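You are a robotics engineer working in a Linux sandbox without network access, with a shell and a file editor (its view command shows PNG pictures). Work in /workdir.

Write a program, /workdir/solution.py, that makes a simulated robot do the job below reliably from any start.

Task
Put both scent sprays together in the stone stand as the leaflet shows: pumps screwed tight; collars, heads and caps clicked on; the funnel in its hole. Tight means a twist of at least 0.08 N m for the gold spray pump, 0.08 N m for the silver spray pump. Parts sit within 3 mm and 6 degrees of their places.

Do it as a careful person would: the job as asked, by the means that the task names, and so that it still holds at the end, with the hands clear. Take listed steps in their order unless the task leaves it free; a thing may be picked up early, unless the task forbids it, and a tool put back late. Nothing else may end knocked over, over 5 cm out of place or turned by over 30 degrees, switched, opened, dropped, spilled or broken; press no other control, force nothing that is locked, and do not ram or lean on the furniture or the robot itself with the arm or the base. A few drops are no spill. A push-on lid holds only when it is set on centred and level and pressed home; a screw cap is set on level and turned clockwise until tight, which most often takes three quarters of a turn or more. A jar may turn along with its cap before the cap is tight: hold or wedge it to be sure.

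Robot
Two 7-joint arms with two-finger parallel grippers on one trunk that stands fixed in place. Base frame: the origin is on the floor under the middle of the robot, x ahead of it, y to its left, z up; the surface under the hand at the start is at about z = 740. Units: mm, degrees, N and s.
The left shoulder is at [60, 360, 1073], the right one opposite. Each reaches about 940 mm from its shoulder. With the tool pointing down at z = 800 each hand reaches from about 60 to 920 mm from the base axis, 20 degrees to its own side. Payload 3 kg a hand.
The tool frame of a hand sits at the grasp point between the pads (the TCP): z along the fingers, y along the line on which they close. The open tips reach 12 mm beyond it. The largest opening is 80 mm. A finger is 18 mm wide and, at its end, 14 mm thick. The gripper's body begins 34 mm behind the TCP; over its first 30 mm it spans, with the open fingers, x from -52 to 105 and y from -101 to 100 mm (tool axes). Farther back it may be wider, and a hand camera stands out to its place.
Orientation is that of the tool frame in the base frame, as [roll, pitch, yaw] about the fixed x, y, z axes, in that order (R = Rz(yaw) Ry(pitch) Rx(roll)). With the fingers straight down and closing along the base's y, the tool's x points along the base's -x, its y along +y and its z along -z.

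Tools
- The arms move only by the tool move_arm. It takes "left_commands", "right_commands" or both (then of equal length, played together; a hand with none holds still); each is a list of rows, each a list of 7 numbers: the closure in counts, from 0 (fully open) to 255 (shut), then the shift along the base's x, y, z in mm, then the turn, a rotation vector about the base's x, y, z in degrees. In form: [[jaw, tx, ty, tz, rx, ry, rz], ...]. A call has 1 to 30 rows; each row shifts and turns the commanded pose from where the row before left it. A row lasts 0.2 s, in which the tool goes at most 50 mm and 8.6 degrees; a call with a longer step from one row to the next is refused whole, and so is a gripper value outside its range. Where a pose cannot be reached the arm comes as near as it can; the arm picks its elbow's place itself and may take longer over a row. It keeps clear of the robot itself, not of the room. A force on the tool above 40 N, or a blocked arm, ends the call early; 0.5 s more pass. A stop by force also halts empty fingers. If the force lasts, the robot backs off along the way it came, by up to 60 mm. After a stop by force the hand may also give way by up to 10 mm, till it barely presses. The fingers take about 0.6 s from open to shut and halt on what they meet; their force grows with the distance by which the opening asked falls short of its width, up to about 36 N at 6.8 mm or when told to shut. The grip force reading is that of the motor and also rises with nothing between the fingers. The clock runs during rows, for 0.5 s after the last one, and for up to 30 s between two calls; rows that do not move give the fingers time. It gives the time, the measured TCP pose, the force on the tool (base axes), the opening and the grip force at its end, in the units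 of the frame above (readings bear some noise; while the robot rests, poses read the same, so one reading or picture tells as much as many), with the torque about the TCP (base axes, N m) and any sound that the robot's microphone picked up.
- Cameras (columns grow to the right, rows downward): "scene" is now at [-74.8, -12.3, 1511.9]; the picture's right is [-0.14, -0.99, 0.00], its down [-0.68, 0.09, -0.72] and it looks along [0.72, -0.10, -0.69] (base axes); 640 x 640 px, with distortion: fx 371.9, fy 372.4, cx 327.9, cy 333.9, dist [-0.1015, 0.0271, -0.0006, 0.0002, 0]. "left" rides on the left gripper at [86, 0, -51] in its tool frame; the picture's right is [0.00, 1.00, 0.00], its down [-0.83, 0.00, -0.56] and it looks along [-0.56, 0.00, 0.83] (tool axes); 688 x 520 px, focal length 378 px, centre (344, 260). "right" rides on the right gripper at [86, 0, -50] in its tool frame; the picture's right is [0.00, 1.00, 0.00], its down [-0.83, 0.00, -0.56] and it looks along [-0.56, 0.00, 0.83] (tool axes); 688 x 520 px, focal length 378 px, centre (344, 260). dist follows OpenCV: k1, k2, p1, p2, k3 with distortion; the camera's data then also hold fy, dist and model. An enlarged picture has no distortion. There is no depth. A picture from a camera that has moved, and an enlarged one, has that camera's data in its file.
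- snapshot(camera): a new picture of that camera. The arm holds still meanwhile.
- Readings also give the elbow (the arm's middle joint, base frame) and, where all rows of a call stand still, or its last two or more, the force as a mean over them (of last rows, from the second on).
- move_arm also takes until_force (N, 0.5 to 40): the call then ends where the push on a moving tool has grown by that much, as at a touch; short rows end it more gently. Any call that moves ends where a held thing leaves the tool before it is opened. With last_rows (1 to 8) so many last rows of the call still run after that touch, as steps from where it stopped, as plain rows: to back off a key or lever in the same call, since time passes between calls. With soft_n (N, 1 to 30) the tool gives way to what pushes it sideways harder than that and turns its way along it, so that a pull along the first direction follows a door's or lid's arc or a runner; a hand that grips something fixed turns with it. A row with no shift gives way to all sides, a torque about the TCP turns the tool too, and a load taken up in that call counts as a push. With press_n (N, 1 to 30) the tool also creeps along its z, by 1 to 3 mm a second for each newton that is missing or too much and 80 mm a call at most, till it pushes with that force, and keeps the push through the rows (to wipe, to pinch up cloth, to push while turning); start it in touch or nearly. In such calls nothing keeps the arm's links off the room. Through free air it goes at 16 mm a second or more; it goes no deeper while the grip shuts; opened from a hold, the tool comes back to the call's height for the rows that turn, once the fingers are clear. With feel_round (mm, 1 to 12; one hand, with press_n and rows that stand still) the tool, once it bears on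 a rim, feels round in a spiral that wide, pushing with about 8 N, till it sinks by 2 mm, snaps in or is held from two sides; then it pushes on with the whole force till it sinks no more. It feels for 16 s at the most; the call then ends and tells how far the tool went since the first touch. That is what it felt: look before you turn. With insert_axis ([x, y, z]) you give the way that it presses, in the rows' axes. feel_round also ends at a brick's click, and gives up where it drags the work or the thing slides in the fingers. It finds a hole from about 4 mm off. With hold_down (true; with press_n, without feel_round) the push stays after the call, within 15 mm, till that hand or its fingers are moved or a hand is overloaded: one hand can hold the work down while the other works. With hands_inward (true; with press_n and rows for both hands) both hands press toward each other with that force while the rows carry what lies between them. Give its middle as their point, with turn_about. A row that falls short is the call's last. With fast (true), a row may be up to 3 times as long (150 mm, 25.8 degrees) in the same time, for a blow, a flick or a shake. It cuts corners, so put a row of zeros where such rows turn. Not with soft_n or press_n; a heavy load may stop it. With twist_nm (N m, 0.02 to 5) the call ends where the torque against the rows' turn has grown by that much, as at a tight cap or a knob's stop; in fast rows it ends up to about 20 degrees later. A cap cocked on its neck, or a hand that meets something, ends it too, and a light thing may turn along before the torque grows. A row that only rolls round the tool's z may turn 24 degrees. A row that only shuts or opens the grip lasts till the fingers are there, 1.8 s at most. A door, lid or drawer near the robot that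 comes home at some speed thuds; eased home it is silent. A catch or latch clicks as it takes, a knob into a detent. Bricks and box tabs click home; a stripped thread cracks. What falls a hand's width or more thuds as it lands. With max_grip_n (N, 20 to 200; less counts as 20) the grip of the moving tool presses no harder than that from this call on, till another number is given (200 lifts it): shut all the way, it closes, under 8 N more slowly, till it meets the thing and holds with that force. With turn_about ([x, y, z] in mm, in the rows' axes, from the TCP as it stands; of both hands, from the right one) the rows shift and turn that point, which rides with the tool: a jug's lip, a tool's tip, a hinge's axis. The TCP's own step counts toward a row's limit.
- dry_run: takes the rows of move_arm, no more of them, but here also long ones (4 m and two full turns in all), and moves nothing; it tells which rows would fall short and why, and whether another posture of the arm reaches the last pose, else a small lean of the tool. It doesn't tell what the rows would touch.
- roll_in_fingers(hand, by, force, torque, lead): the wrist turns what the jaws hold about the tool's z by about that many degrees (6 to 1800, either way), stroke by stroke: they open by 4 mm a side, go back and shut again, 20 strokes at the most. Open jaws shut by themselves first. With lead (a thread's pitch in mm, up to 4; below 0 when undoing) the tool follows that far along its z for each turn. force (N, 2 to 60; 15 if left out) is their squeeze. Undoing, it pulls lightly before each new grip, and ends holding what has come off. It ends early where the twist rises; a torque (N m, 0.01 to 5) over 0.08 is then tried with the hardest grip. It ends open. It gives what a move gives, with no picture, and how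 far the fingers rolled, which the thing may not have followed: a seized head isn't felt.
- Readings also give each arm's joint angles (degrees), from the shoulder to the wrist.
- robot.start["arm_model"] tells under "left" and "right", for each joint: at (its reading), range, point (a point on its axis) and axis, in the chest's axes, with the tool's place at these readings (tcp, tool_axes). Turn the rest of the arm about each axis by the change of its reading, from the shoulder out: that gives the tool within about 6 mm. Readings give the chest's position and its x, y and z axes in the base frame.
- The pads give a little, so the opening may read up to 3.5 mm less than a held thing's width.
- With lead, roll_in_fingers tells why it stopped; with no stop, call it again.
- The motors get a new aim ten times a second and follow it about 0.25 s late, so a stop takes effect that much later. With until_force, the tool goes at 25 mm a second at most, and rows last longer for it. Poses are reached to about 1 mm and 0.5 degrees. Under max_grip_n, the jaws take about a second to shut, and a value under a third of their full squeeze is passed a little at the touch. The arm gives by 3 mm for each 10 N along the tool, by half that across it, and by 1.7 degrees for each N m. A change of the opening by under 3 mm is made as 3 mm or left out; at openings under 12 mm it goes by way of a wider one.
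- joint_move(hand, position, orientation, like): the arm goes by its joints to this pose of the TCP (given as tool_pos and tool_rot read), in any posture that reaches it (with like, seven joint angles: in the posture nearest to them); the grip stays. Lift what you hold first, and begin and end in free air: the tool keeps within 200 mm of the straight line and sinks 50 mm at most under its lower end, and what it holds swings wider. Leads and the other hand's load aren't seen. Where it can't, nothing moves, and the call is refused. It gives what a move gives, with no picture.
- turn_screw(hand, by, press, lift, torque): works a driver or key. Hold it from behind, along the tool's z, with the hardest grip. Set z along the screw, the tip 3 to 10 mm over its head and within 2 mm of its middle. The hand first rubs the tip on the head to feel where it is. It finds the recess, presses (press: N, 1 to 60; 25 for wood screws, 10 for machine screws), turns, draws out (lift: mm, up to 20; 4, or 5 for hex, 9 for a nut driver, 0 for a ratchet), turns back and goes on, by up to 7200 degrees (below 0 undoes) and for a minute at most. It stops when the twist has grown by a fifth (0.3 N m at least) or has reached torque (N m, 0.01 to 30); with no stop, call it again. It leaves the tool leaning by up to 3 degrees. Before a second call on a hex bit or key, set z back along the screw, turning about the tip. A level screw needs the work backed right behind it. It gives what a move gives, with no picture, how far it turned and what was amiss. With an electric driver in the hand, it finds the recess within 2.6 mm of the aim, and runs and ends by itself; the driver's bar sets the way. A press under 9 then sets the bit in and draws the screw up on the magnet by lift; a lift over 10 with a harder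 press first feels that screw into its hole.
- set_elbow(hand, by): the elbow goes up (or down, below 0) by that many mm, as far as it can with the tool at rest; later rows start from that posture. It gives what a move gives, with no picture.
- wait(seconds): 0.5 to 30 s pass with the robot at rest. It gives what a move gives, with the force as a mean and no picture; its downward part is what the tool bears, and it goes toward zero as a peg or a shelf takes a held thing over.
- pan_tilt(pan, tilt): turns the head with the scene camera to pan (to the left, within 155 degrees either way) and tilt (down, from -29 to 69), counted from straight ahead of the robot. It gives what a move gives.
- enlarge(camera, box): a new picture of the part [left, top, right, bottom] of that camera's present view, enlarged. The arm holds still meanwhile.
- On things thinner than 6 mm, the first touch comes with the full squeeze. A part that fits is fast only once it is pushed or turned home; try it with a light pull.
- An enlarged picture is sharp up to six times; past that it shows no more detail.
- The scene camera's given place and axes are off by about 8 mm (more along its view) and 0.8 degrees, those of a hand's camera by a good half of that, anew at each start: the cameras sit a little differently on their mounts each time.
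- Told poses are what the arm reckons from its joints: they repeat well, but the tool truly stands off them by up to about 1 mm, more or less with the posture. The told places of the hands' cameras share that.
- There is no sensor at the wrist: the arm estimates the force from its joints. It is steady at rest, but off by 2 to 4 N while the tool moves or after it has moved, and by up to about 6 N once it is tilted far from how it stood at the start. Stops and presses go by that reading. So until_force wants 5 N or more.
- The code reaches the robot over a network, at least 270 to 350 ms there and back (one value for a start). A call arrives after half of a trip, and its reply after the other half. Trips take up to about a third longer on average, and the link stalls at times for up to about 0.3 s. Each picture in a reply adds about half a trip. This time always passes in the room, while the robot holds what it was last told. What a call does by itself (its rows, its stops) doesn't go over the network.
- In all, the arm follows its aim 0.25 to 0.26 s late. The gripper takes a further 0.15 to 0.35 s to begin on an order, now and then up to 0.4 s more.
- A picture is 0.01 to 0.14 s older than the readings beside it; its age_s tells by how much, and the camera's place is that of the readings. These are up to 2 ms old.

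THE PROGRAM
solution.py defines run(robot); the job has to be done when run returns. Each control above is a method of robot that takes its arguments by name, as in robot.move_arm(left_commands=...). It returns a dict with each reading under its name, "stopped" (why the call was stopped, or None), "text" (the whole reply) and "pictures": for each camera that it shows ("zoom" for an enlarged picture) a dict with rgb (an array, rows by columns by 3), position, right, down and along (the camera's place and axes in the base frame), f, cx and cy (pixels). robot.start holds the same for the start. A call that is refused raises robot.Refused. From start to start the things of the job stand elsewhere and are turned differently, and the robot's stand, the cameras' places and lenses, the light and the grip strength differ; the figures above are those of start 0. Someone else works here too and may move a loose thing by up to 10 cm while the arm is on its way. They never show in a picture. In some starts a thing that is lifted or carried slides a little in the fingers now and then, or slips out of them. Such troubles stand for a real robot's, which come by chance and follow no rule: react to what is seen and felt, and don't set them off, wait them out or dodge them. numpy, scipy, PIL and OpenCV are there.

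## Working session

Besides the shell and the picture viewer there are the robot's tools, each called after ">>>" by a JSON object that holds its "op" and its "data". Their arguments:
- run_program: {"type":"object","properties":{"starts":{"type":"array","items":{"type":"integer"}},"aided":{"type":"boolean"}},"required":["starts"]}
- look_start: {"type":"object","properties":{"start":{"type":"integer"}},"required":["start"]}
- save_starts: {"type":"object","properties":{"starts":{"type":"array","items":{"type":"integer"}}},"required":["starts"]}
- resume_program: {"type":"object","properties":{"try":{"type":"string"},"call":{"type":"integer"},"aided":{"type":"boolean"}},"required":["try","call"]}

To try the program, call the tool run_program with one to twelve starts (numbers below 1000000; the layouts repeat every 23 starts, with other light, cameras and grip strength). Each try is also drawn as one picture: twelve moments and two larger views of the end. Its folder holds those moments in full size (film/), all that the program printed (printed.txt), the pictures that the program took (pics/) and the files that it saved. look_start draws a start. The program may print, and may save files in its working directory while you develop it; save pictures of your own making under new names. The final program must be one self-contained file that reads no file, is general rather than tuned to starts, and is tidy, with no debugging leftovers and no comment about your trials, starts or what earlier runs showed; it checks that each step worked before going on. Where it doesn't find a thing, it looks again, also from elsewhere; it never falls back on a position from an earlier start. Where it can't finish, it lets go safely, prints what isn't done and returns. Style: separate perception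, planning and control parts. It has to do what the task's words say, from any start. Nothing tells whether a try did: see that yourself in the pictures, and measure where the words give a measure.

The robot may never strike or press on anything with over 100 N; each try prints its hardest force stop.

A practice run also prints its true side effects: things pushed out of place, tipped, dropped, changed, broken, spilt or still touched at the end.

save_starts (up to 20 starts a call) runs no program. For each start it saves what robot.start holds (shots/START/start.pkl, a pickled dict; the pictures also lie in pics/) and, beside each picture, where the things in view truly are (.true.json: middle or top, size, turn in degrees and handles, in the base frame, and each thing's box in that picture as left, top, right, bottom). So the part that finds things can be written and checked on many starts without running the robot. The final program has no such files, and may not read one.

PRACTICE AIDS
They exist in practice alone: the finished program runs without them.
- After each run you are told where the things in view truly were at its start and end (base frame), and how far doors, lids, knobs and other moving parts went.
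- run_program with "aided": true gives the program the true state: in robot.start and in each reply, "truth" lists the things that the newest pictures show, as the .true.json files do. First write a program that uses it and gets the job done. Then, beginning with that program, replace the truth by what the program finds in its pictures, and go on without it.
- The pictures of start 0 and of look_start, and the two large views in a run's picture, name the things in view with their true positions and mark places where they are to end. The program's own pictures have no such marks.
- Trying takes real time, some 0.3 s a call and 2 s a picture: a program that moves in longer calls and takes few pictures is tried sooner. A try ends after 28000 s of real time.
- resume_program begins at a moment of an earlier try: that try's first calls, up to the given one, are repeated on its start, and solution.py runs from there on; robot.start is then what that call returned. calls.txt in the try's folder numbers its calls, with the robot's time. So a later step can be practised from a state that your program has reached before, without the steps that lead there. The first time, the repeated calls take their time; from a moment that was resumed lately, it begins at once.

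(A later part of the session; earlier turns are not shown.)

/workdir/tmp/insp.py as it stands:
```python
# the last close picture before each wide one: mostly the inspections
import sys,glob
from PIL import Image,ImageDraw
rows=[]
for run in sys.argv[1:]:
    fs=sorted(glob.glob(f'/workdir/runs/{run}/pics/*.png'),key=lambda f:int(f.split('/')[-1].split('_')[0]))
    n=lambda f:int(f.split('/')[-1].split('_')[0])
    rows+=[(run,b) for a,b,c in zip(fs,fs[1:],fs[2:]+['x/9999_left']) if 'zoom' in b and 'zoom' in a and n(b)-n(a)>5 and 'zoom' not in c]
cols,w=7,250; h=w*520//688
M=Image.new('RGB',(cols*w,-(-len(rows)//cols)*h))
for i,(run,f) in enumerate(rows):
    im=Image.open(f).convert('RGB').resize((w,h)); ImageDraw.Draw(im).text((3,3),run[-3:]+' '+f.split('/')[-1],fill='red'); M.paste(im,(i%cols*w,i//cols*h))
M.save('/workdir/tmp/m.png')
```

View /workdir/tmp/m.png

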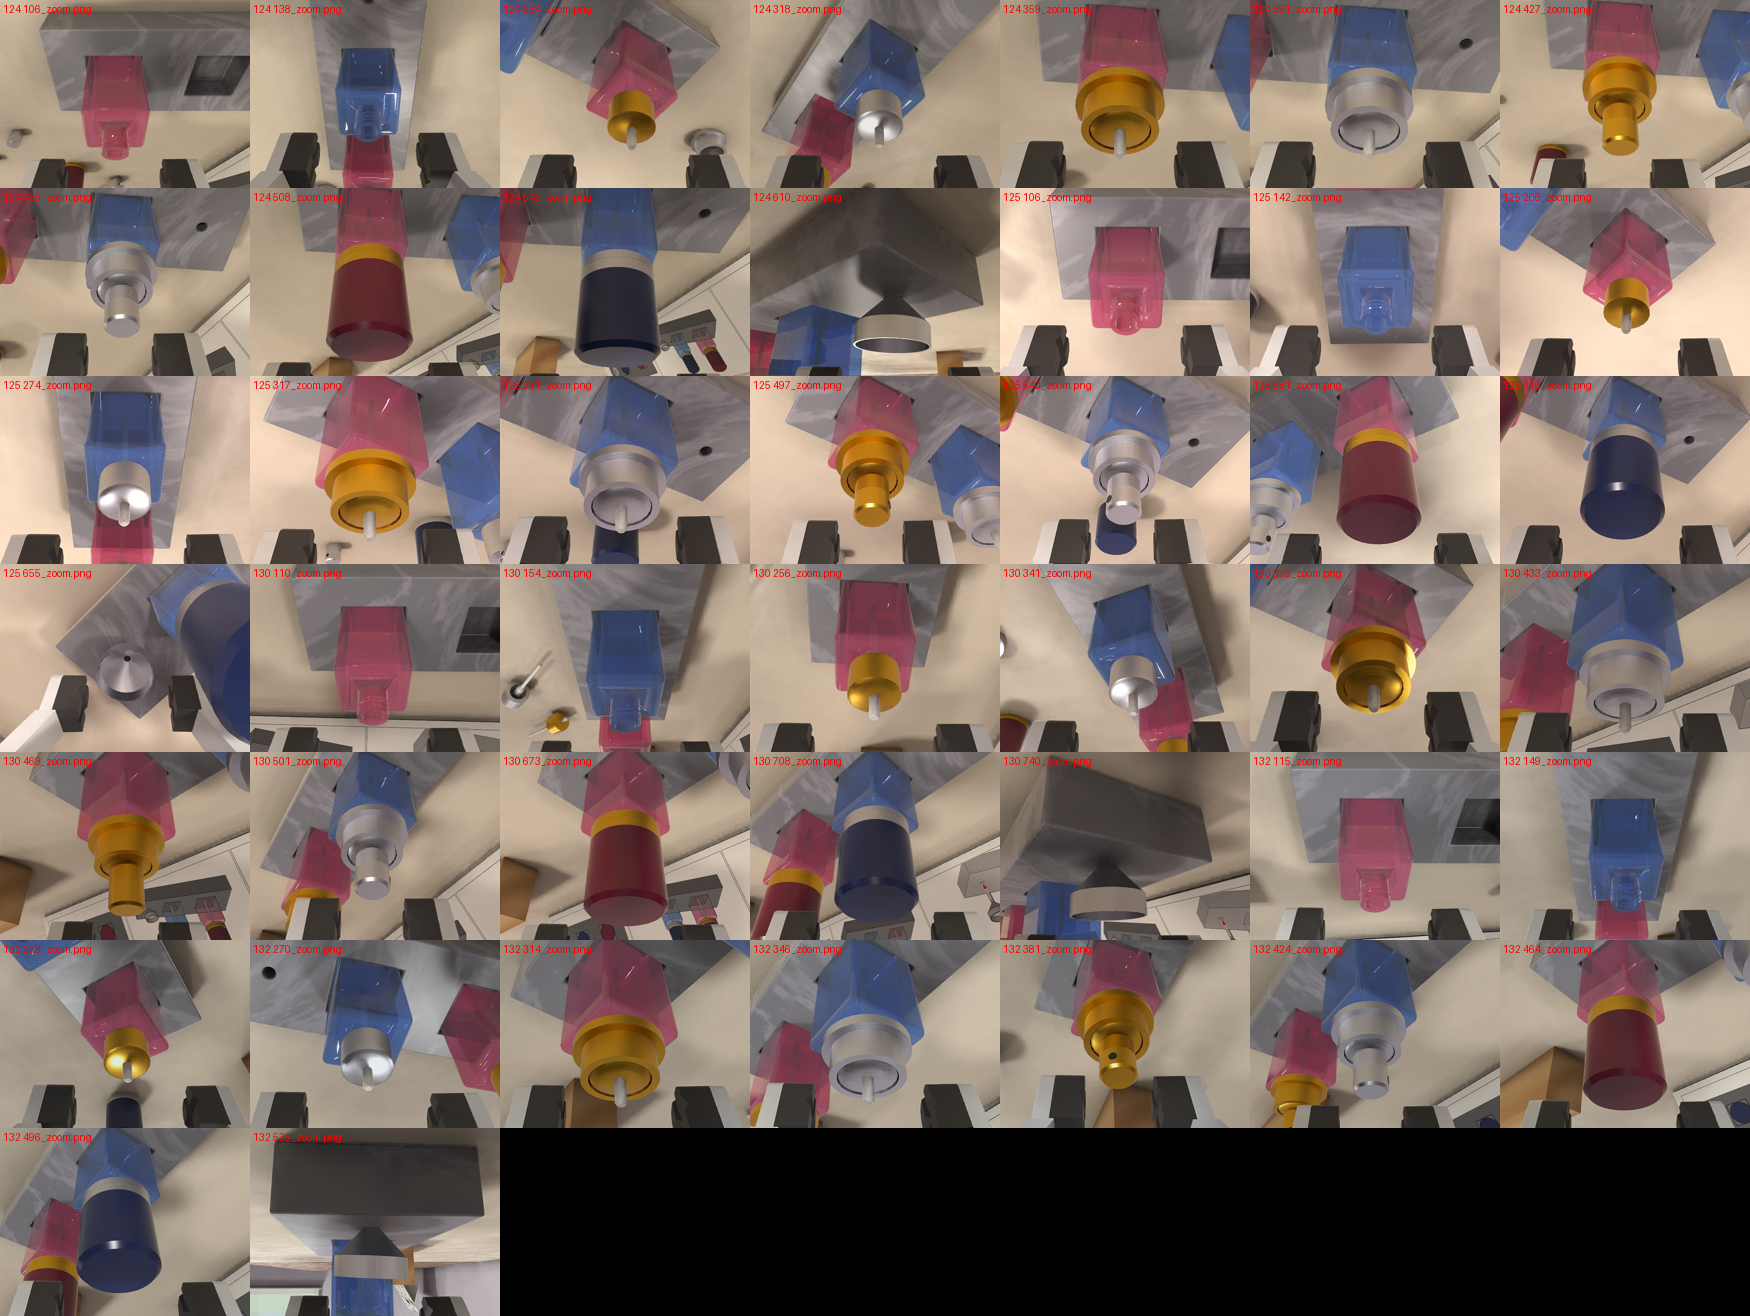

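>>> {"op": "run_program", "data": {"starts": [136,137,138,139,140,141,142,143,144,145,146,147]}}

```text
start 136: the program ran to its end; ended at 1108 s after 615 calls; force stops 0; side effects: none; picture: runs/058_start136/film.png
truly, at the start (base frame, mm): stone stand middle [527.0, 35.0, 753.0], turned -76.0 degrees; pink flacon middle [772.0, 336.0, 777.0], turned 175.0 degrees; blue flacon middle [846.0, 418.0, 777.0], turned 166.0 degrees; little funnel middle [735.0, -175.0, 800.0], turned -90.0 degrees; gold spray pump middle [686.0, 45.0, 751.0], turned -164.0 degrees; gold collar middle [623.0, 380.0, 747.0], turned -24.0 degrees; gold spray head middle [806.0, 184.0, 748.0], turned -38.0 degrees; red flacon cap middle [613.0, -130.0, 758.0], turned -94.0 degrees; silver spray pump middle [683.0, -44.0, 750.0], turned -133.0 degrees; silver collar middle [659.0, 449.0, 747.0], turned -151.0 degrees; silver spray head middle [535.0, -89.0, 748.0], turned 6.0 degrees; blue flacon cap middle [690.0, -304.0, 758.0], turned -44.0 degrees
truly, at the end (base frame, mm): stone stand middle [527.0, 35.0, 753.0], turned -76.0 degrees; pink flacon middle [515.0, 86.0, 785.0], turned 105.0 degrees; blue flacon middle [532.0, 19.0, 785.0], turned -166.0 degrees; little funnel middle [544.0, -32.0, 768.0], turned 90.0 degrees; gold spray pump middle [515.0, 86.0, 798.0], turned 120.0 degrees; gold collar middle [515.0, 86.0, 818.0], turned -59.0 degrees; gold spray head middle [515.0, 86.0, 835.0], turned -127.0 degrees; red flacon cap middle [515.0, 86.0, 833.0], turned -47.0 degrees; silver spray pump middle [532.0, 19.0, 798.0], turned 14.0 degrees; silver collar middle [532.0, 19.0, 818.0], turned 142.0 degrees; blue flacon cap middle [532.0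, 19.0, 833.0], turned 1.0 degrees
silver pump: it slipped out of the fingers
silver collar: it slipped out of the fingers
Both sprays are put together.

start 137: the program ran to its end; ended at 895 s after 496 calls; force stops 0; side effects: none; picture: runs/058_start137/film.png
truly, at the start (base frame, mm): stone stand middle [640.0, 153.0, 753.0], turned -167.0 degrees; pink flacon middle [801.0, 420.0, 777.0], turned -75.0 degrees; blue flacon middle [566.0, 267.0, 777.0], turned -103.0 degrees; little funnel middle [735.0, -225.0, 800.0], turned -90.0 degrees; gold spray pump middle [495.0, -120.0, 751.0], turned -125.0 degrees; gold collar middle [753.0, 259.0, 747.0], turned -76.0 degrees; gold spray head middle [712.0, 68.0, 748.0], turned -160.0 degrees; red flacon cap middle [801.0, -61.0, 758.0], turned 48.0 degrees; silver spray pump middle [641.0, 16.0, 751.0], turned -60.0 degrees; silver collar middle [636.0, -65.0, 747.0], turned 100.0 degrees; silver spray head middle [450.0, -193.0, 748.0], turned 116.0 degrees; blue flacon cap middle [662.0, -197.0, 758.0], turned 45.0 degrees
truly, at the end (base frame, mm): stone stand middle [641.0, 153.0, 753.0], turned -167.0 degrees; pink flacon middle [692.0, 165.0, 785.0], turned -167.0 degrees; blue flacon middle [624.0, 149.0, 785.0], turned -77.0 degrees; little funnel middle [572.0, 138.0, 768.0], turned -60.0 degrees; gold spray pump middle [692.0, 165.0, 798.0], turned 61.0 degrees; gold collar middle [692.0, 165.0, 818.0], turned -77.0 degrees; gold spray head middle [692.0, 165.0, 835.0], turned -131.0 degrees; red flacon cap middle [692.0, 165.0, 833.0], turned -27.0 degrees; silver spray pump middle [624.0, 149.0, 798.0], turned 119.0 degrees; silver collar middle [624.0, 149.0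, 818.0], turned 112.0 degrees; silver spray head middle [624.0, 149.0, 835.0], turned 161.0 degrees; blue flacon cap middle [624.0, 149.0, 833.0], turned 90.0 degrees
Both sprays are put together.

start 138: the program ran to its end; ended at 938 s after 478 calls; force stops 0; side effects: none; picture: runs/058_start138/film.png
truly, at the start (base frame, mm): stone stand middle [458.0, 128.0, 753.0], turned 124.0 degrees; pink flacon middle [565.0, -83.0, 777.0], turned -10.0 degrees; blue flacon middle [657.0, 56.0, 777.0], turned -151.0 degrees; little funnel middle [735.0, -325.0, 800.0], turned -90.0 degrees; gold spray pump middle [551.0, -291.0, 751.0], turned 81.0 degrees; gold collar middle [719.0, 211.0, 747.0], turned -94.0 degrees; gold spray head middle [766.0, -63.0, 748.0], turned -113.0 degrees; red flacon cap middle [667.0, -328.0, 758.0], turned 179.0 degrees; silver spray pump middle [474.0, -73.0, 751.0], turned 10.0 degrees; silver collar middle [804.0, 332.0, 747.0], turned -63.0 degrees; silver spray head middle [745.0, 101.0, 748.0], turned 163.0 degrees; blue flacon cap middle [707.0, -142.0, 758.0], turned 92.0 degrees
truly, at the end (base frame, mm): stone stand middle [458.0, 128.0, 753.0], turned 124.0 degrees; pink flacon middle [487.0, 85.0, 785.0], turned 33.0 degrees; blue flacon middle [448.0, 143.0, 785.0], turned -146.0 degrees; little funnel middle [419.0, 186.0, 768.0], turned -102.0 degrees; gold collar middle [487.0, 85.0, 818.0], turned -109.0 degrees; red flacon cap middle [487.0, 85.0, 833.0], turned -135.0 degrees; silver spray pump middle [448.0, 143.0, 798.0], turned -100.0 degrees; silver collar middle [448.0, 143.0, 818.0], turned -138.0 degrees; silver spray head middle [448.0, 143.0, 835.0], turned 149.0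 degrees; blue flacon cap middle [448.0, 143.0, 833.0], turned 105.0 degrees
Both sprays are put together.

start 139: the program ran to its end; ended at 958 s after 525 calls; force stops 1, the hardest at 40 N; side effects: none; picture: runs/058_start139/film.png
truly, at the start (base frame, mm): stone stand middle [650.0, 65.0, 753.0], turned -95.0 degrees; pink flacon middle [618.0, 256.0, 777.0], turned 23.0 degrees; blue flacon middle [730.0, 230.0, 777.0], turned -123.0 degrees; little funnel middle [735.0, -225.0, 800.0], turned -90.0 degrees; gold spray pump middle [574.0, -85.0, 751.0], turned -47.0 degrees; gold collar middle [737.0, 333.0, 747.0], turned -24.0 degrees; gold spray head middle [572.0, -191.0, 748.0], turned 161.0 degrees; red flacon cap middle [483.0, 71.0, 758.0], turned 81.0 degrees; silver spray pump middle [749.0, -30.0, 751.0], turned 34.0 degrees; silver collar middle [743.0, 130.0, 747.0], turned 63.0 degrees; silver spray head middle [639.0, -223.0, 748.0], turned 168.0 degrees; blue flacon cap middle [741.0, 70.0, 758.0], turned 80.0 degrees
truly, at the end (base frame, mm): stone stand middle [650.0, 64.0, 753.0], turned -95.0 degrees; pink flacon middle [655.0, 116.0, 785.0], turned -4.0 degrees; blue flacon middle [649.0, 47.0, 785.0], turned 175.0 degrees; little funnel middle [644.0, -5.0, 768.0], turned -59.0 degrees; gold collar middle [655.0, 116.0, 818.0], turned -43.0 degrees; red flacon cap middle [655.0, 116.0, 833.0], turned 97.0 degrees; silver spray pump middle [649.0, 47.0, 798.0], turned -62.0 degrees; silver collar middle [649.0, 47.0, 818.0], turned 18.0 degrees; silver spray head middle [649.0, 47.0, 835.0], turned -147.0 degrees; blue flacon cap middle [649.0, 47.0, 833.0], turned 171.0 degrees
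Both sprays are put together.

start 140: the program ran to its end; ended at 990 s after 539 calls; force stops 0; side effects: none; picture: runs/058_start140/film.png
truly, at the start (base frame, mm): stone stand middle [420.0, 17.0, 753.0], turned 5.0 degrees; pink flacon middle [717.0, 234.0, 777.0], turned -49.0 degrees; blue flacon middle [691.0, 47.0, 777.0], turned -72.0 degrees; little funnel middle [735.0, -225.0, 800.0], turned -90.0 degrees; gold spray pump middle [554.0, -172.0, 751.0], turned 125.0 degrees; gold collar middle [567.0, 408.0, 747.0], turned 81.0 degrees; gold spray head middle [699.0, 132.0, 748.0], turned 65.0 degrees; red flacon cap middle [801.0, -90.0, 758.0], turned 164.0 degrees; silver spray pump middle [775.0, 18.0, 751.0], turned 160.0 degrees; silver collar middle [636.0, 471.0, 747.0], turned -125.0 degrees; silver spray head middle [686.0, 386.0, 748.0], turned -169.0 degrees; blue flacon cap middle [649.0, -291.0, 758.0], turned -61.0 degrees
truly, at the end (base frame, mm): stone stand middle [420.0, 17.0, 753.0], turned 5.0 degrees; pink flacon middle [368.0, 12.0, 785.0], turned -84.0 degrees; blue flacon middle [437.0, 18.0, 785.0], turned -174.0 degrees; little funnel middle [490.0, 23.0, 768.0], turned 165.0 degrees; gold spray pump middle [368.0, 12.0, 798.0], turned 31.0 degrees; gold collar middle [368.0, 12.0, 818.0], turned 35.0 degrees; gold spray head middle [368.0, 12.0, 835.0], turned 33.0 degrees; red flacon cap middle [368.0, 12.0, 833.0], turned -150.0 degrees; silver spray pump middle [437.0, 18.0, 798.0], turned -104.0 degrees; silver collar middle [437.0, 18.0, 818.0], turned 174.0 degrees; silver spray head middle [437.0, 18.0, 835.0], turned 146.0 degrees; blue flacon cap middle [437.0, 18.0, 833.0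], turned -16.0 degrees
gold pump: it slipped out of the fingers
gold head: it isn't between the fingers
Both sprays are put together.

start 141: the program ran to its end; ended at 1080 s after 604 calls; force stops 0; side effects: none; picture: runs/058_start141/film.png
truly, at the start (base frame, mm): stone stand middle [520.0, 100.0, 753.0], turned 31.0 degrees; pink flacon middle [591.0, 332.0, 777.0], turned 6.0 degrees; blue flacon middle [730.0, 351.0, 777.0], turned 168.0 degrees; little funnel middle [735.0, -225.0, 800.0], turned -90.0 degrees; gold spray pump middle [597.0, -111.0, 751.0], turned 27.0 degrees; gold collar middle [687.0, 69.0, 747.0], turned -34.0 degrees; gold spray head middle [758.0, 133.0, 748.0], turned -117.0 degrees; red flacon cap middle [666.0, -214.0, 758.0], turned 51.0 degrees; silver spray pump middle [456.0, -86.0, 751.0], turned 21.0 degrees; silver collar middle [494.0, 307.0, 747.0], turned -7.0 degrees; silver spray head middle [737.0, 7.0, 748.0], turned -38.0 degrees; blue flacon cap middle [670.0, -313.0, 758.0], turned 61.0 degrees
truly, at the end (base frame, mm): stone stand middle [520.0, 100.0, 753.0], turned 31.0 degrees; pink flacon middle [476.0, 73.0, 785.0], turned 32.0 degrees; blue flacon middle [536.0, 109.0, 785.0], turned 31.0 degrees; little funnel middle [580.0, 136.0, 768.0], turned 150.0 degrees; gold collar middle [476.0, 73.0, 818.0], turned -124.0 degrees; red flacon cap middle [476.0, 73.0, 833.0], turned -11.0 degrees; silver spray pump middle [536.0, 109.0, 798.0], turned -106.0 degrees; silver collar middle [536.0, 109.0, 818.0], turned -33.0 degrees; silver spray head middle [536.0, 109.0, 835.0], turned -83.0 degrees; blue flacon cap middle [536.0, 109.0, 833.0], turned -156.0 degrees
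gold collar: it slipped out of the fingers
blue cap: it slipped out of the fingers
Both sprays are put together.

start 142: the program ran to its end; ended at 1073 s after 503 calls; force stops 0; side effects: none; picture: runs/058_start142/film.png
truly, at the start (base frame, mm): stone stand middle [455.0, 38.0, 753.0], turned 89.0 degrees; pink flacon middle [540.0, 366.0, 777.0], turned -123.0 degrees; blue flacon middle [695.0, 388.0, 777.0], turned 143.0 degrees; little funnel middle [735.0, -275.0, 800.0], turned -90.0 degrees; gold spray pump middle [668.0, 109.0, 751.0], turned -17.0 degrees; gold collar middle [654.0, 255.0, 747.0], turned 70.0 degrees; gold spray head middle [574.0, 116.0, 748.0], turned 54.0 degrees; red flacon cap middle [644.0, -254.0, 758.0], turned 130.0 degrees; silver spray pump middle [712.0, 17.0, 751.0], turned 168.0 degrees; silver collar middle [786.0, 27.0, 747.0], turned 171.0 degrees; silver spray head middle [618.0, -58.0, 748.0], turned 97.0 degrees; blue flacon cap middle [816.0, -204.0, 758.0], turned -38.0 degrees
truly, at the end (base frame, mm): stone stand middle [455.0, 38.0, 753.0], turned 88.0 degrees; pink flacon middle [454.0, -13.0, 785.0], turned 179.0 degrees; blue flacon middle [456.0, 56.0, 785.0], turned 88.0 degrees; little funnel middle [457.0, 108.0, 768.0], turned -76.0 degrees; gold spray head middle [454.0, -13.0, 836.0], turned 54.0 degrees; red flacon cap middle [454.0, -13.0, 833.0], turned -169.0 degrees; silver spray pump middle [456.0, 56.0, 798.0], turned 150.0 degrees; silver collar middle [456.0, 56.0, 818.0], turned 128.0 degrees; silver spray head middle [456.0, 56.0, 835.0], turned 94.0 degrees; blue flacon cap middle [456.0, 56.0, 833.0], turned 51.0 degrees
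Both sprays are put together.

start 143: the program ran to its end; ended at 1004 s after 504 calls; force stops 0; side effects: none; picture: runs/058_start143/film.png
truly, at the start (base frame, mm): stone stand middle [484.0, -87.0, 753.0], turned -90.0 degrees; pink flacon middle [618.0, 23.0, 777.0], turned -126.0 degrees; blue flacon middle [530.0, 248.0, 777.0], turned 102.0 degrees; little funnel middle [735.0, -325.0, 800.0], turned -90.0 degrees; gold spray pump middle [618.0, 172.0, 751.0], turned -151.0 degrees; gold collar middle [714.0, 406.0, 747.0], turned 67.0 degrees; gold spray head middle [673.0, 80.0, 748.0], turned -29.0 degrees; red flacon cap middle [598.0, -99.0, 758.0], turned -99.0 degrees; silver spray pump middle [664.0, -242.0, 751.0], turned 44.0 degrees; silver collar middle [659.0, 288.0, 747.0], turned -77.0 degrees; silver spray head middle [581.0, 103.0, 748.0], turned -49.0 degrees; blue flacon cap middle [530.0, -331.0, 758.0], turned 149.0 degrees; scent spray leaflet middle [950.0, 5.0, 873.0], turned -88.0 degrees
truly, at the end (base frame, mm): stone stand middle [485.0, -87.0, 753.0], turned -90.0 degrees; pink flacon middle [485.0, -35.0, 785.0], turned -90.0 degrees; blue flacon middle [485.0, -105.0, 785.0], turned 89.0 degrees; little funnel middle [484.0, -157.0, 768.0], turned 121.0 degrees; gold spray pump middle [485.0, -35.0, 798.0], turned -121.0 degrees; gold collar middle [485.0, -35.0, 818.0], turned 21.0 degrees; gold spray head middle [485.0, -35.0, 835.0], turned -44.0 degrees; red flacon cap middle [485.0, -35.0, 833.0], turned -143.0 degrees; silver collar middle [485.0, -105.0, 818.0], turned -121.0 degrees; blue flacon cap middle [485.0, -105.0, 833.0], turned -180.0 degrees
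Both sprays are put together.

start 144: the program ran to its end; ended at 961 s after 518 calls; force stops 0; side effects: none; picture: runs/058_start144/film.png
truly, at the start (base frame, mm): stone stand middle [658.0, 242.0, 753.0], turned 175.0 degrees; pink flacon middle [803.0, 213.0, 777.0], turned -113.0 degrees; blue flacon middle [856.0, 346.0, 777.0], turned -78.0 degrees; little funnel middle [785.0, -275.0, 800.0], turned -90.0 degrees; gold spray pump middle [732.0, 149.0, 751.0], turned -28.0 degrees; gold collar middle [641.0, 111.0, 747.0], turned -6.0 degrees; gold spray head middle [561.0, 108.0, 748.0], turned 108.0 degrees; red flacon cap middle [654.0, 1.0, 758.0], turned 34.0 degrees; silver spray pump middle [577.0, -214.0, 751.0], turned -118.0 degrees; silver collar middle [750.0, 62.0, 747.0], turned 129.0 degrees; silver spray head middle [650.0, -50.0, 748.0], turned -177.0 degrees; blue flacon cap middle [605.0, -125.0, 758.0], turned 122.0 degrees; scent spray leaflet middle [974.0, -36.0, 873.0], turned -100.0 degrees
truly, at the end (base frame, mm): stone stand middle [656.0, 241.0, 753.0], turned 175.0 degrees; pink flacon middle [708.0, 237.0, 785.0], turned 176.0 degrees; blue flacon middle [638.0, 243.0, 785.0], turned -95.0 degrees; little funnel middle [586.0, 247.0, 768.0], turned -90.0 degrees; gold collar middle [708.0, 237.0, 818.0], turned -9.0 degrees; red flacon cap middle [708.0, 237.0, 833.0], turned 48.0 degrees; silver spray pump middle [638.0, 243.0, 798.0], turned 75.0 degrees; silver collar middle [638.0, 243.0, 818.0], turned 112.0 degrees; silver spray head middle [638.0, 243.0, 835.0], turned -117.0 degrees; blue flacon cap middle [638.0, 243.0, 833.0], turned 122.0 degrees
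Both sprays are put together.

start 145: the program ran to its end; ended at 953 s after 485 calls; force stops 0; side effects: none; picture: runs/058_start145/film.png
truly, at the start (base frame, mm): stone stand middle [508.0, 64.0, 753.0], turned 171.0 degrees; pink flacon middle [627.0, 188.0, 777.0], turned -7.0 degrees; blue flacon middle [769.0, 370.0, 777.0], turned 16.0 degrees; little funnel middle [785.0, -275.0, 800.0], turned -90.0 degrees; gold spray pump middle [673.0, 44.0, 751.0], turned 113.0 degrees; gold collar middle [711.0, 134.0, 747.0], turned 90.0 degrees; gold spray head middle [733.0, -21.0, 748.0], turned 132.0 degrees; red flacon cap middle [686.0, -157.0, 758.0], turned 78.0 degrees; silver spray pump middle [767.0, 53.0, 751.0], turned 62.0 degrees; silver collar middle [706.0, 340.0, 747.0], turned 144.0 degrees; silver spray head middle [590.0, -19.0, 748.0], turned -173.0 degrees; blue flacon cap middle [712.0, -71.0, 758.0], turned -123.0 degrees
truly, at the end (base frame, mm): stone stand middle [508.0, 64.0, 753.0], turned 171.0 degrees; pink flacon middle [560.0, 56.0, 785.0], turned -9.0 degrees; blue flacon middle [491.0, 67.0, 785.0], turned 81.0 degrees; little funnel middle [439.0, 75.0, 768.0], turned -100.0 degrees; gold spray pump middle [560.0, 56.0, 798.0], turned 119.0 degrees; gold collar middle [560.0, 56.0, 818.0], turned 76.0 degrees; gold spray head middle [560.0, 56.0, 836.0], turned 176.0 degrees; red flacon cap middle [560.0, 56.0, 833.0], turned 154.0 degrees; silver spray pump middle [491.0, 67.0, 798.0], turned -80.0 degrees; silver collar middle [491.0, 67.0, 818.0], turned 117.0 degrees; silver spray head middle [491.0, 67.0, 835.0], turned -160.0 degrees; blue flacon cap middle [491.0, 67.0, 833.0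], turned -123.0 degrees
Both sprays are put together.

start 146: the program ran to its end; ended at 954 s after 475 calls; force stops 0; side effects: none; picture: runs/058_start146/film.png
truly, at the start (base frame, mm): stone stand middle [711.0, 71.0, 753.0], turned 171.0 degrees; pink flacon middle [596.0, 232.0, 777.0], turned 72.0 degrees; blue flacon middle [733.0, 297.0, 777.0], turned 102.0 degrees; little funnel middle [735.0, -225.0, 800.0], turned -90.0 degrees; gold spray pump middle [518.0, 72.0, 751.0], turned -146.0 degrees; gold collar middle [438.0, 232.0, 747.0], turned 109.0 degrees; gold spray head middle [518.0, 284.0, 748.0], turned 38.0 degrees; red flacon cap middle [626.0, -237.0, 758.0], turned 92.0 degrees; silver spray pump middle [568.0, -45.0, 751.0], turned -103.0 degrees; silver collar middle [790.0, 234.0, 747.0], turned -36.0 degrees; silver spray head middle [737.0, 164.0, 748.0], turned -110.0 degrees; blue flacon cap middle [780.0, -70.0, 758.0], turned -5.0 degrees
truly, at the end (base frame, mm): stone stand middle [711.0, 71.0, 753.0], turned 170.0 degrees; pink flacon middle [763.0, 63.0, 785.0], turned 171.0 degrees; blue flacon middle [694.0, 74.0, 785.0], turned 171.0 degrees; little funnel middle [642.0, 83.0, 768.0], turned -76.0 degrees; gold spray pump middle [763.0, 63.0, 798.0], turned -89.0 degrees; gold collar middle [763.0, 63.0, 818.0], turned -9.0 degrees; gold spray head middle [763.0, 63.0, 835.0], turned 130.0 degrees; red flacon cap middle [763.0, 63.0, 833.0], turned 91.0 degrees; silver spray pump middle [694.0, 74.0, 798.0], turned 90.0 degrees; silver collar middle [694.0, 74.0, 818.0], turned -70.0 degrees; silver spray head middle [694.0, 74.0, 835.0], turned -125.0 degrees; blue flacon cap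 middle [694.0, 74.0, 833.0], turned 39.0 degrees
Both sprays are put together.

start 147: the program ran to its end; ended at 1087 s after 576 calls; force stops 0; side effects: none; picture: runs/058_start147/film.png
truly, at the start (base frame, mm): stone stand middle [719.0, 164.0, 753.0], turned 25.0 degrees; pink flacon middle [714.0, 43.0, 777.0], turned -74.0 degrees; blue flacon middle [671.0, 349.0, 777.0], turned 81.0 degrees; little funnel middle [785.0, -275.0, 800.0], turned -90.0 degrees; gold spray pump middle [705.0, -147.0, 751.0], turned 111.0 degrees; gold collar middle [748.0, 339.0, 747.0], turned -106.0 degrees; gold spray head middle [600.0, -72.0, 748.0], turned 13.0 degrees; red flacon cap middle [702.0, -56.0, 758.0], turned 8.0 degrees; silver spray pump middle [767.0, -83.0, 751.0], turned -107.0 degrees; silver collar middle [537.0, 135.0, 747.0], turned -3.0 degrees; silver spray head middle [619.0, 1.0, 748.0], turned 12.0 degrees; blue flacon cap middle [546.0, -334.0, 758.0], turned 153.0 degrees
truly, at the end (base frame, mm): stone stand middle [719.0, 163.0, 753.0], turned 25.0 degrees; pink flacon middle [673.0, 141.0, 785.0], turned -64.0 degrees; blue flacon middle [735.0, 171.0, 785.0], turned -65.0 degrees; little funnel middle [782.0, 193.0, 768.0], turned 90.0 degrees; gold collar middle [673.0, 141.0, 818.0], turned -121.0 degrees; red flacon cap middle [673.0, 141.0, 833.0], turned -8.0 degrees; silver collar middle [735.0, 171.0, 818.0], turned -5.0 degrees; blue flacon cap middle [735.0, 171.0, 833.0], turned -177.0 degrees
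Both sprays are put together.
```

```bash
cd /workdir && cmp solution.py tmp/final_candidate_5.py && cmp solution.py runs/058_start147/solution.py && echo same; awk 'NF>4' runs/058_start139/calls.txt | head; grep -n roll runs/058_start139/calls.txt | tr '\n' ';'; python3 tmp/insp.py 058_start139 058_start141 058_start144 058_start147
```

```text
same
205:205 366.4 s roll_in_fingers;206:206 379.2 s roll_in_fingers;207:207 393.4 s roll_in_fingers;208:208 406.4 s roll_in_fingers;269:269 568.0 s roll_in_fingers;270:270 582.3 s roll_in_fingers;271:271 595.4 s roll_in_fingers;
```

View /workdir/tmp/m.png

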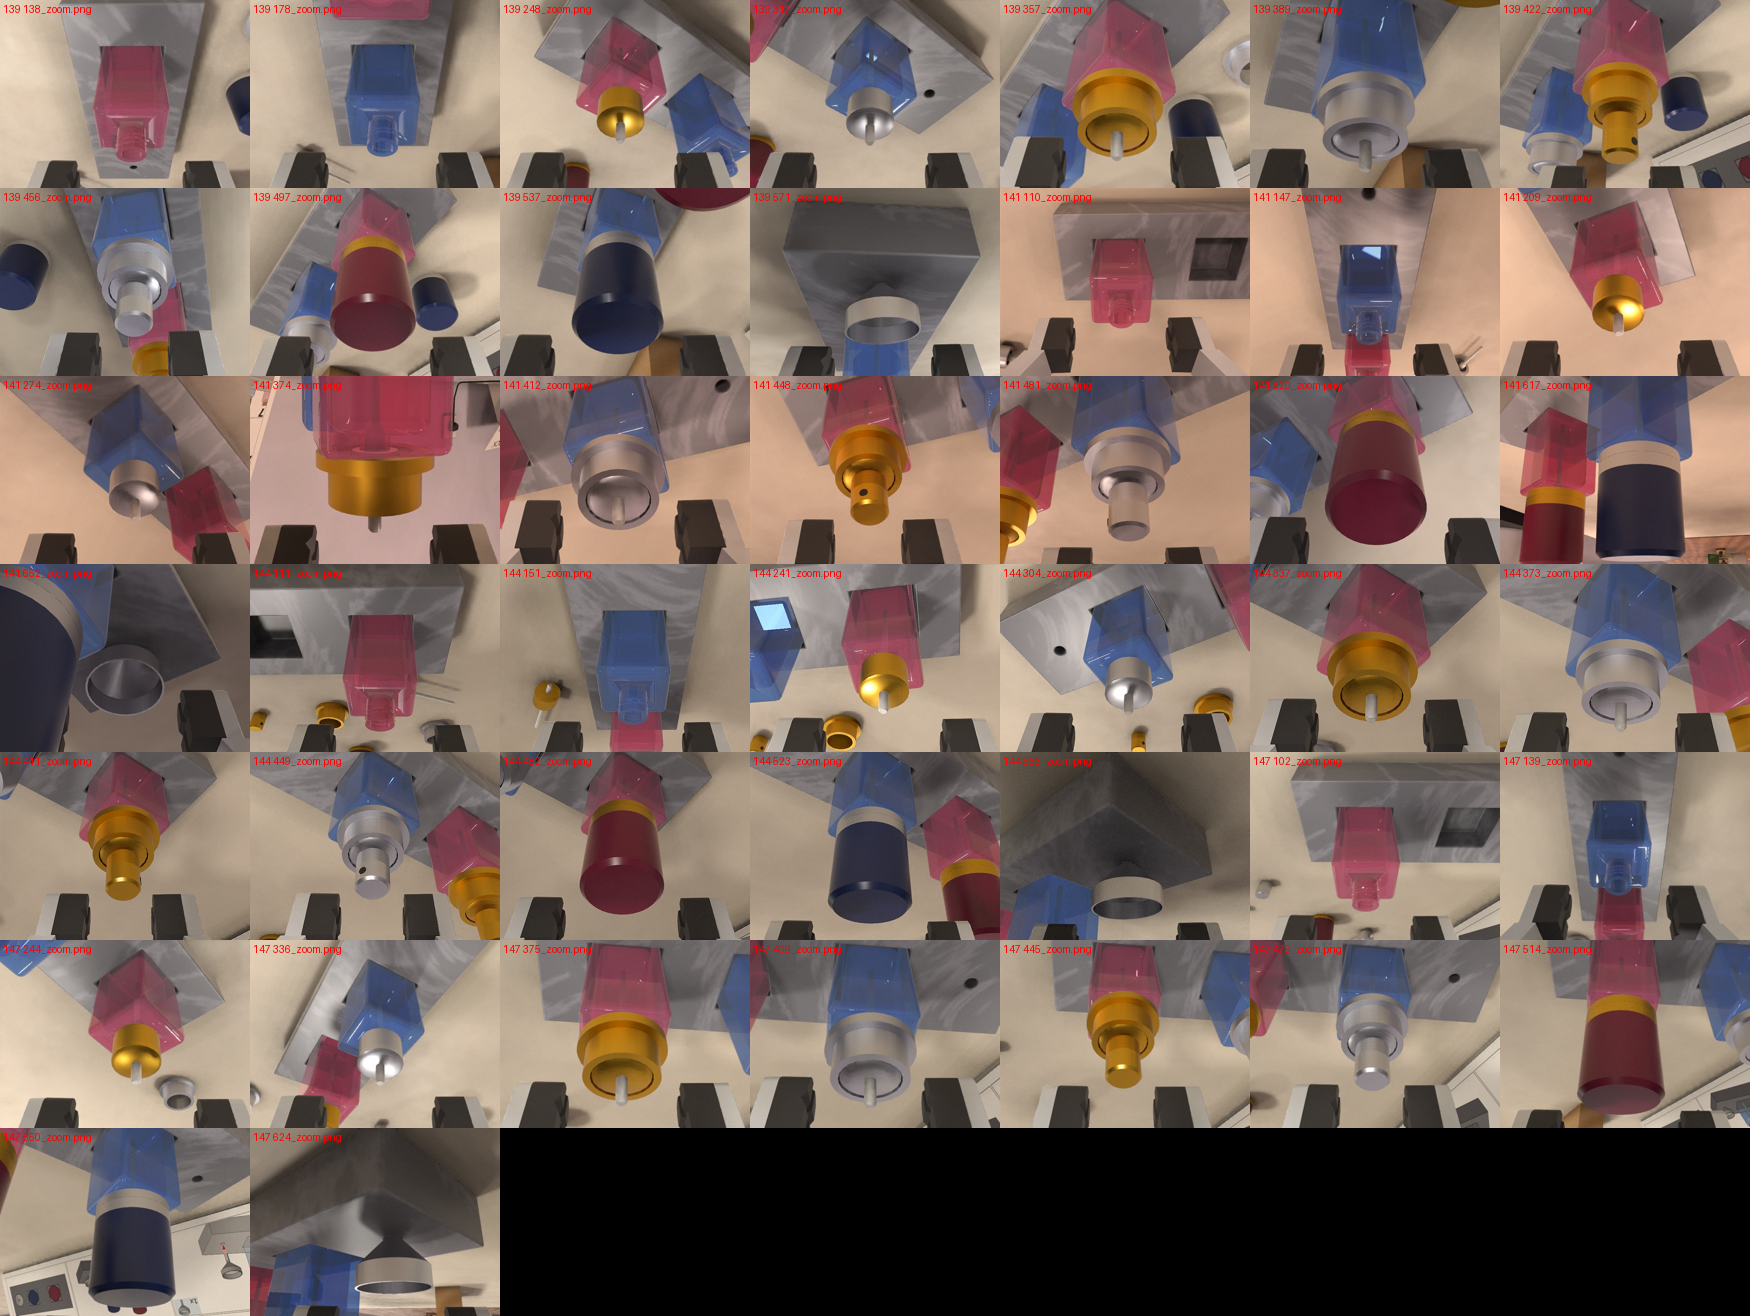

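```bash
cd /workdir && sed 's/cols,w=7,250/cols,w=11,170/' tmp/insp.py > tmp/insp2.py && python3 tmp/insp2.py 057_start127 057_start128 057_start129 058_start136 058_start138 058_start142 058_start143; grep -n -i "open(\|pickle\|truth\|debug\|trial\|TODO\|start [0-9]\|earlier run\|np.load\|imwrite\|import os" solution.py; grep -n "^import\|^from\|^# [0-9]\." solution.py; cmp solution.py runs/058_start147/solution.py && echo unchanged
```

```text
12:import copy
13:import functools
14:import itertools
15:import math
16:from dataclasses import dataclass
18:import cv2
19:import numpy as np
20:from numpy.linalg import inv as inverse
21:from scipy.spatial import ConvexHull
22:from scipy.spatial.transform import Rotation
26:# 1. Shapes
443:# 2. Perception
1079:# 3. Planning
1558:# 4. Control
1678:# 5. The job
unchanged
```

View /workdir/tmp/m.png

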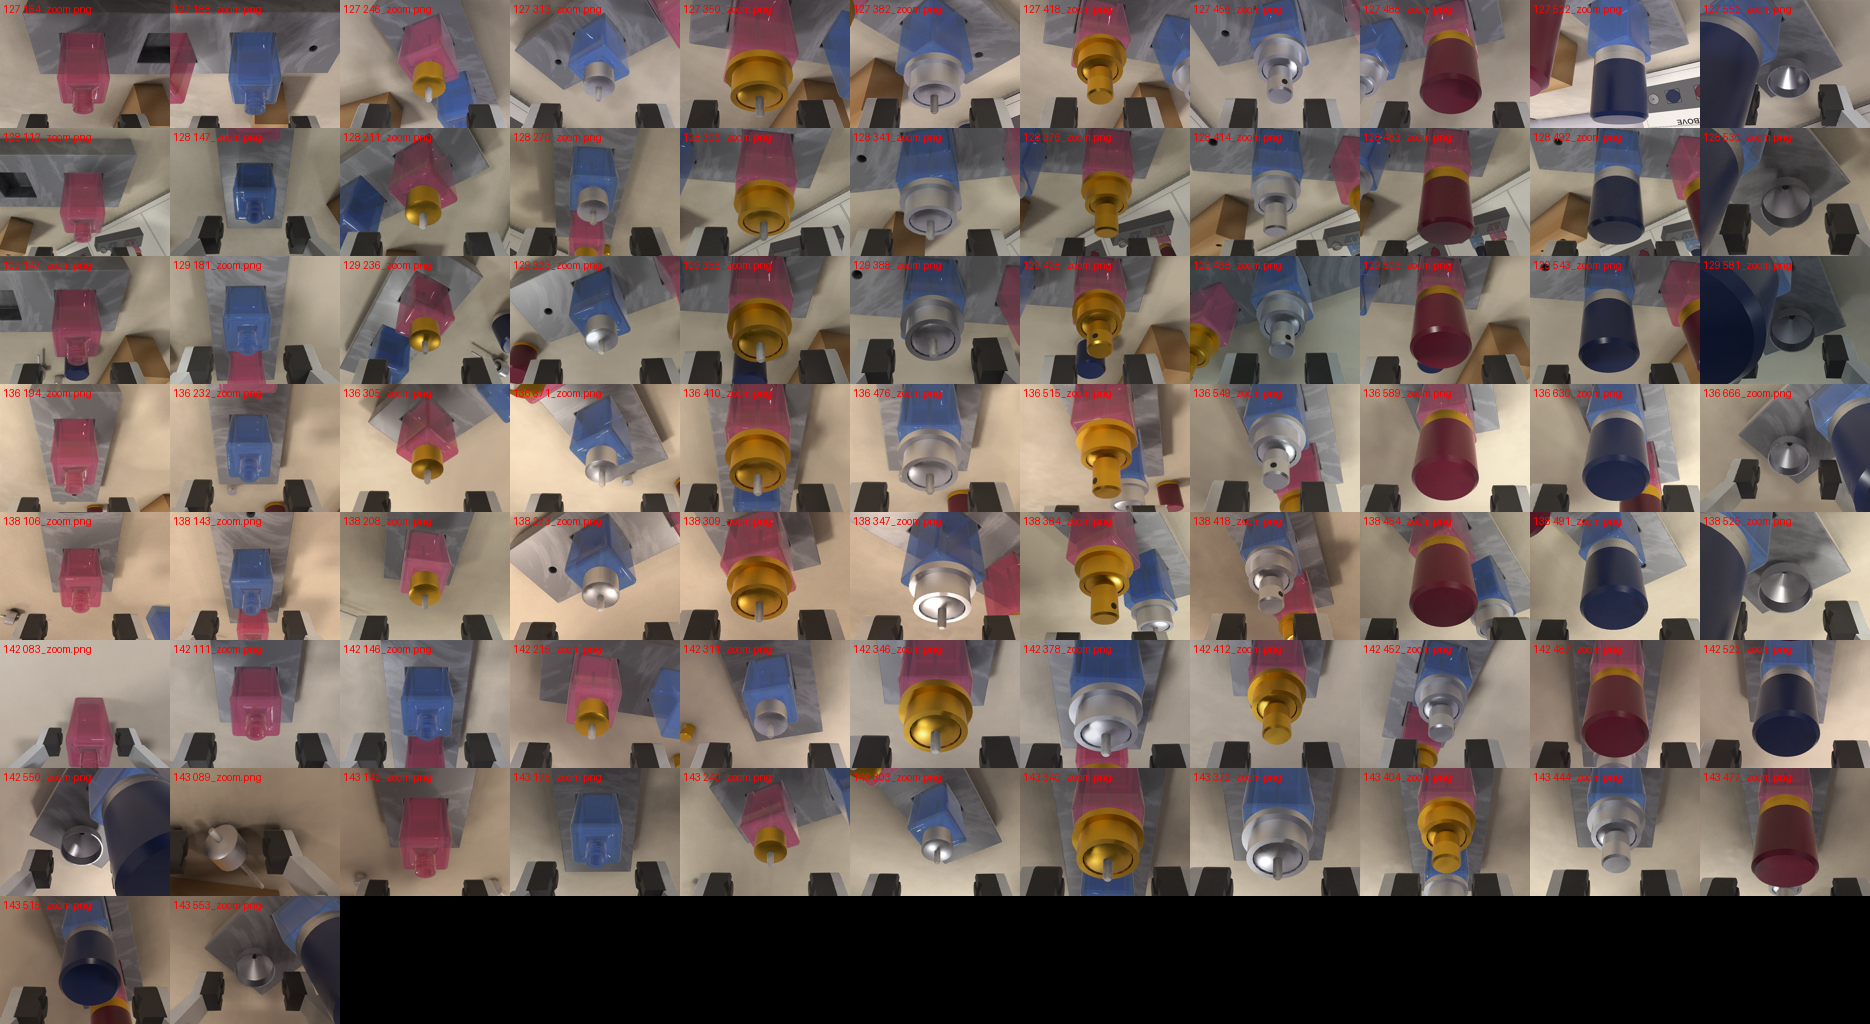

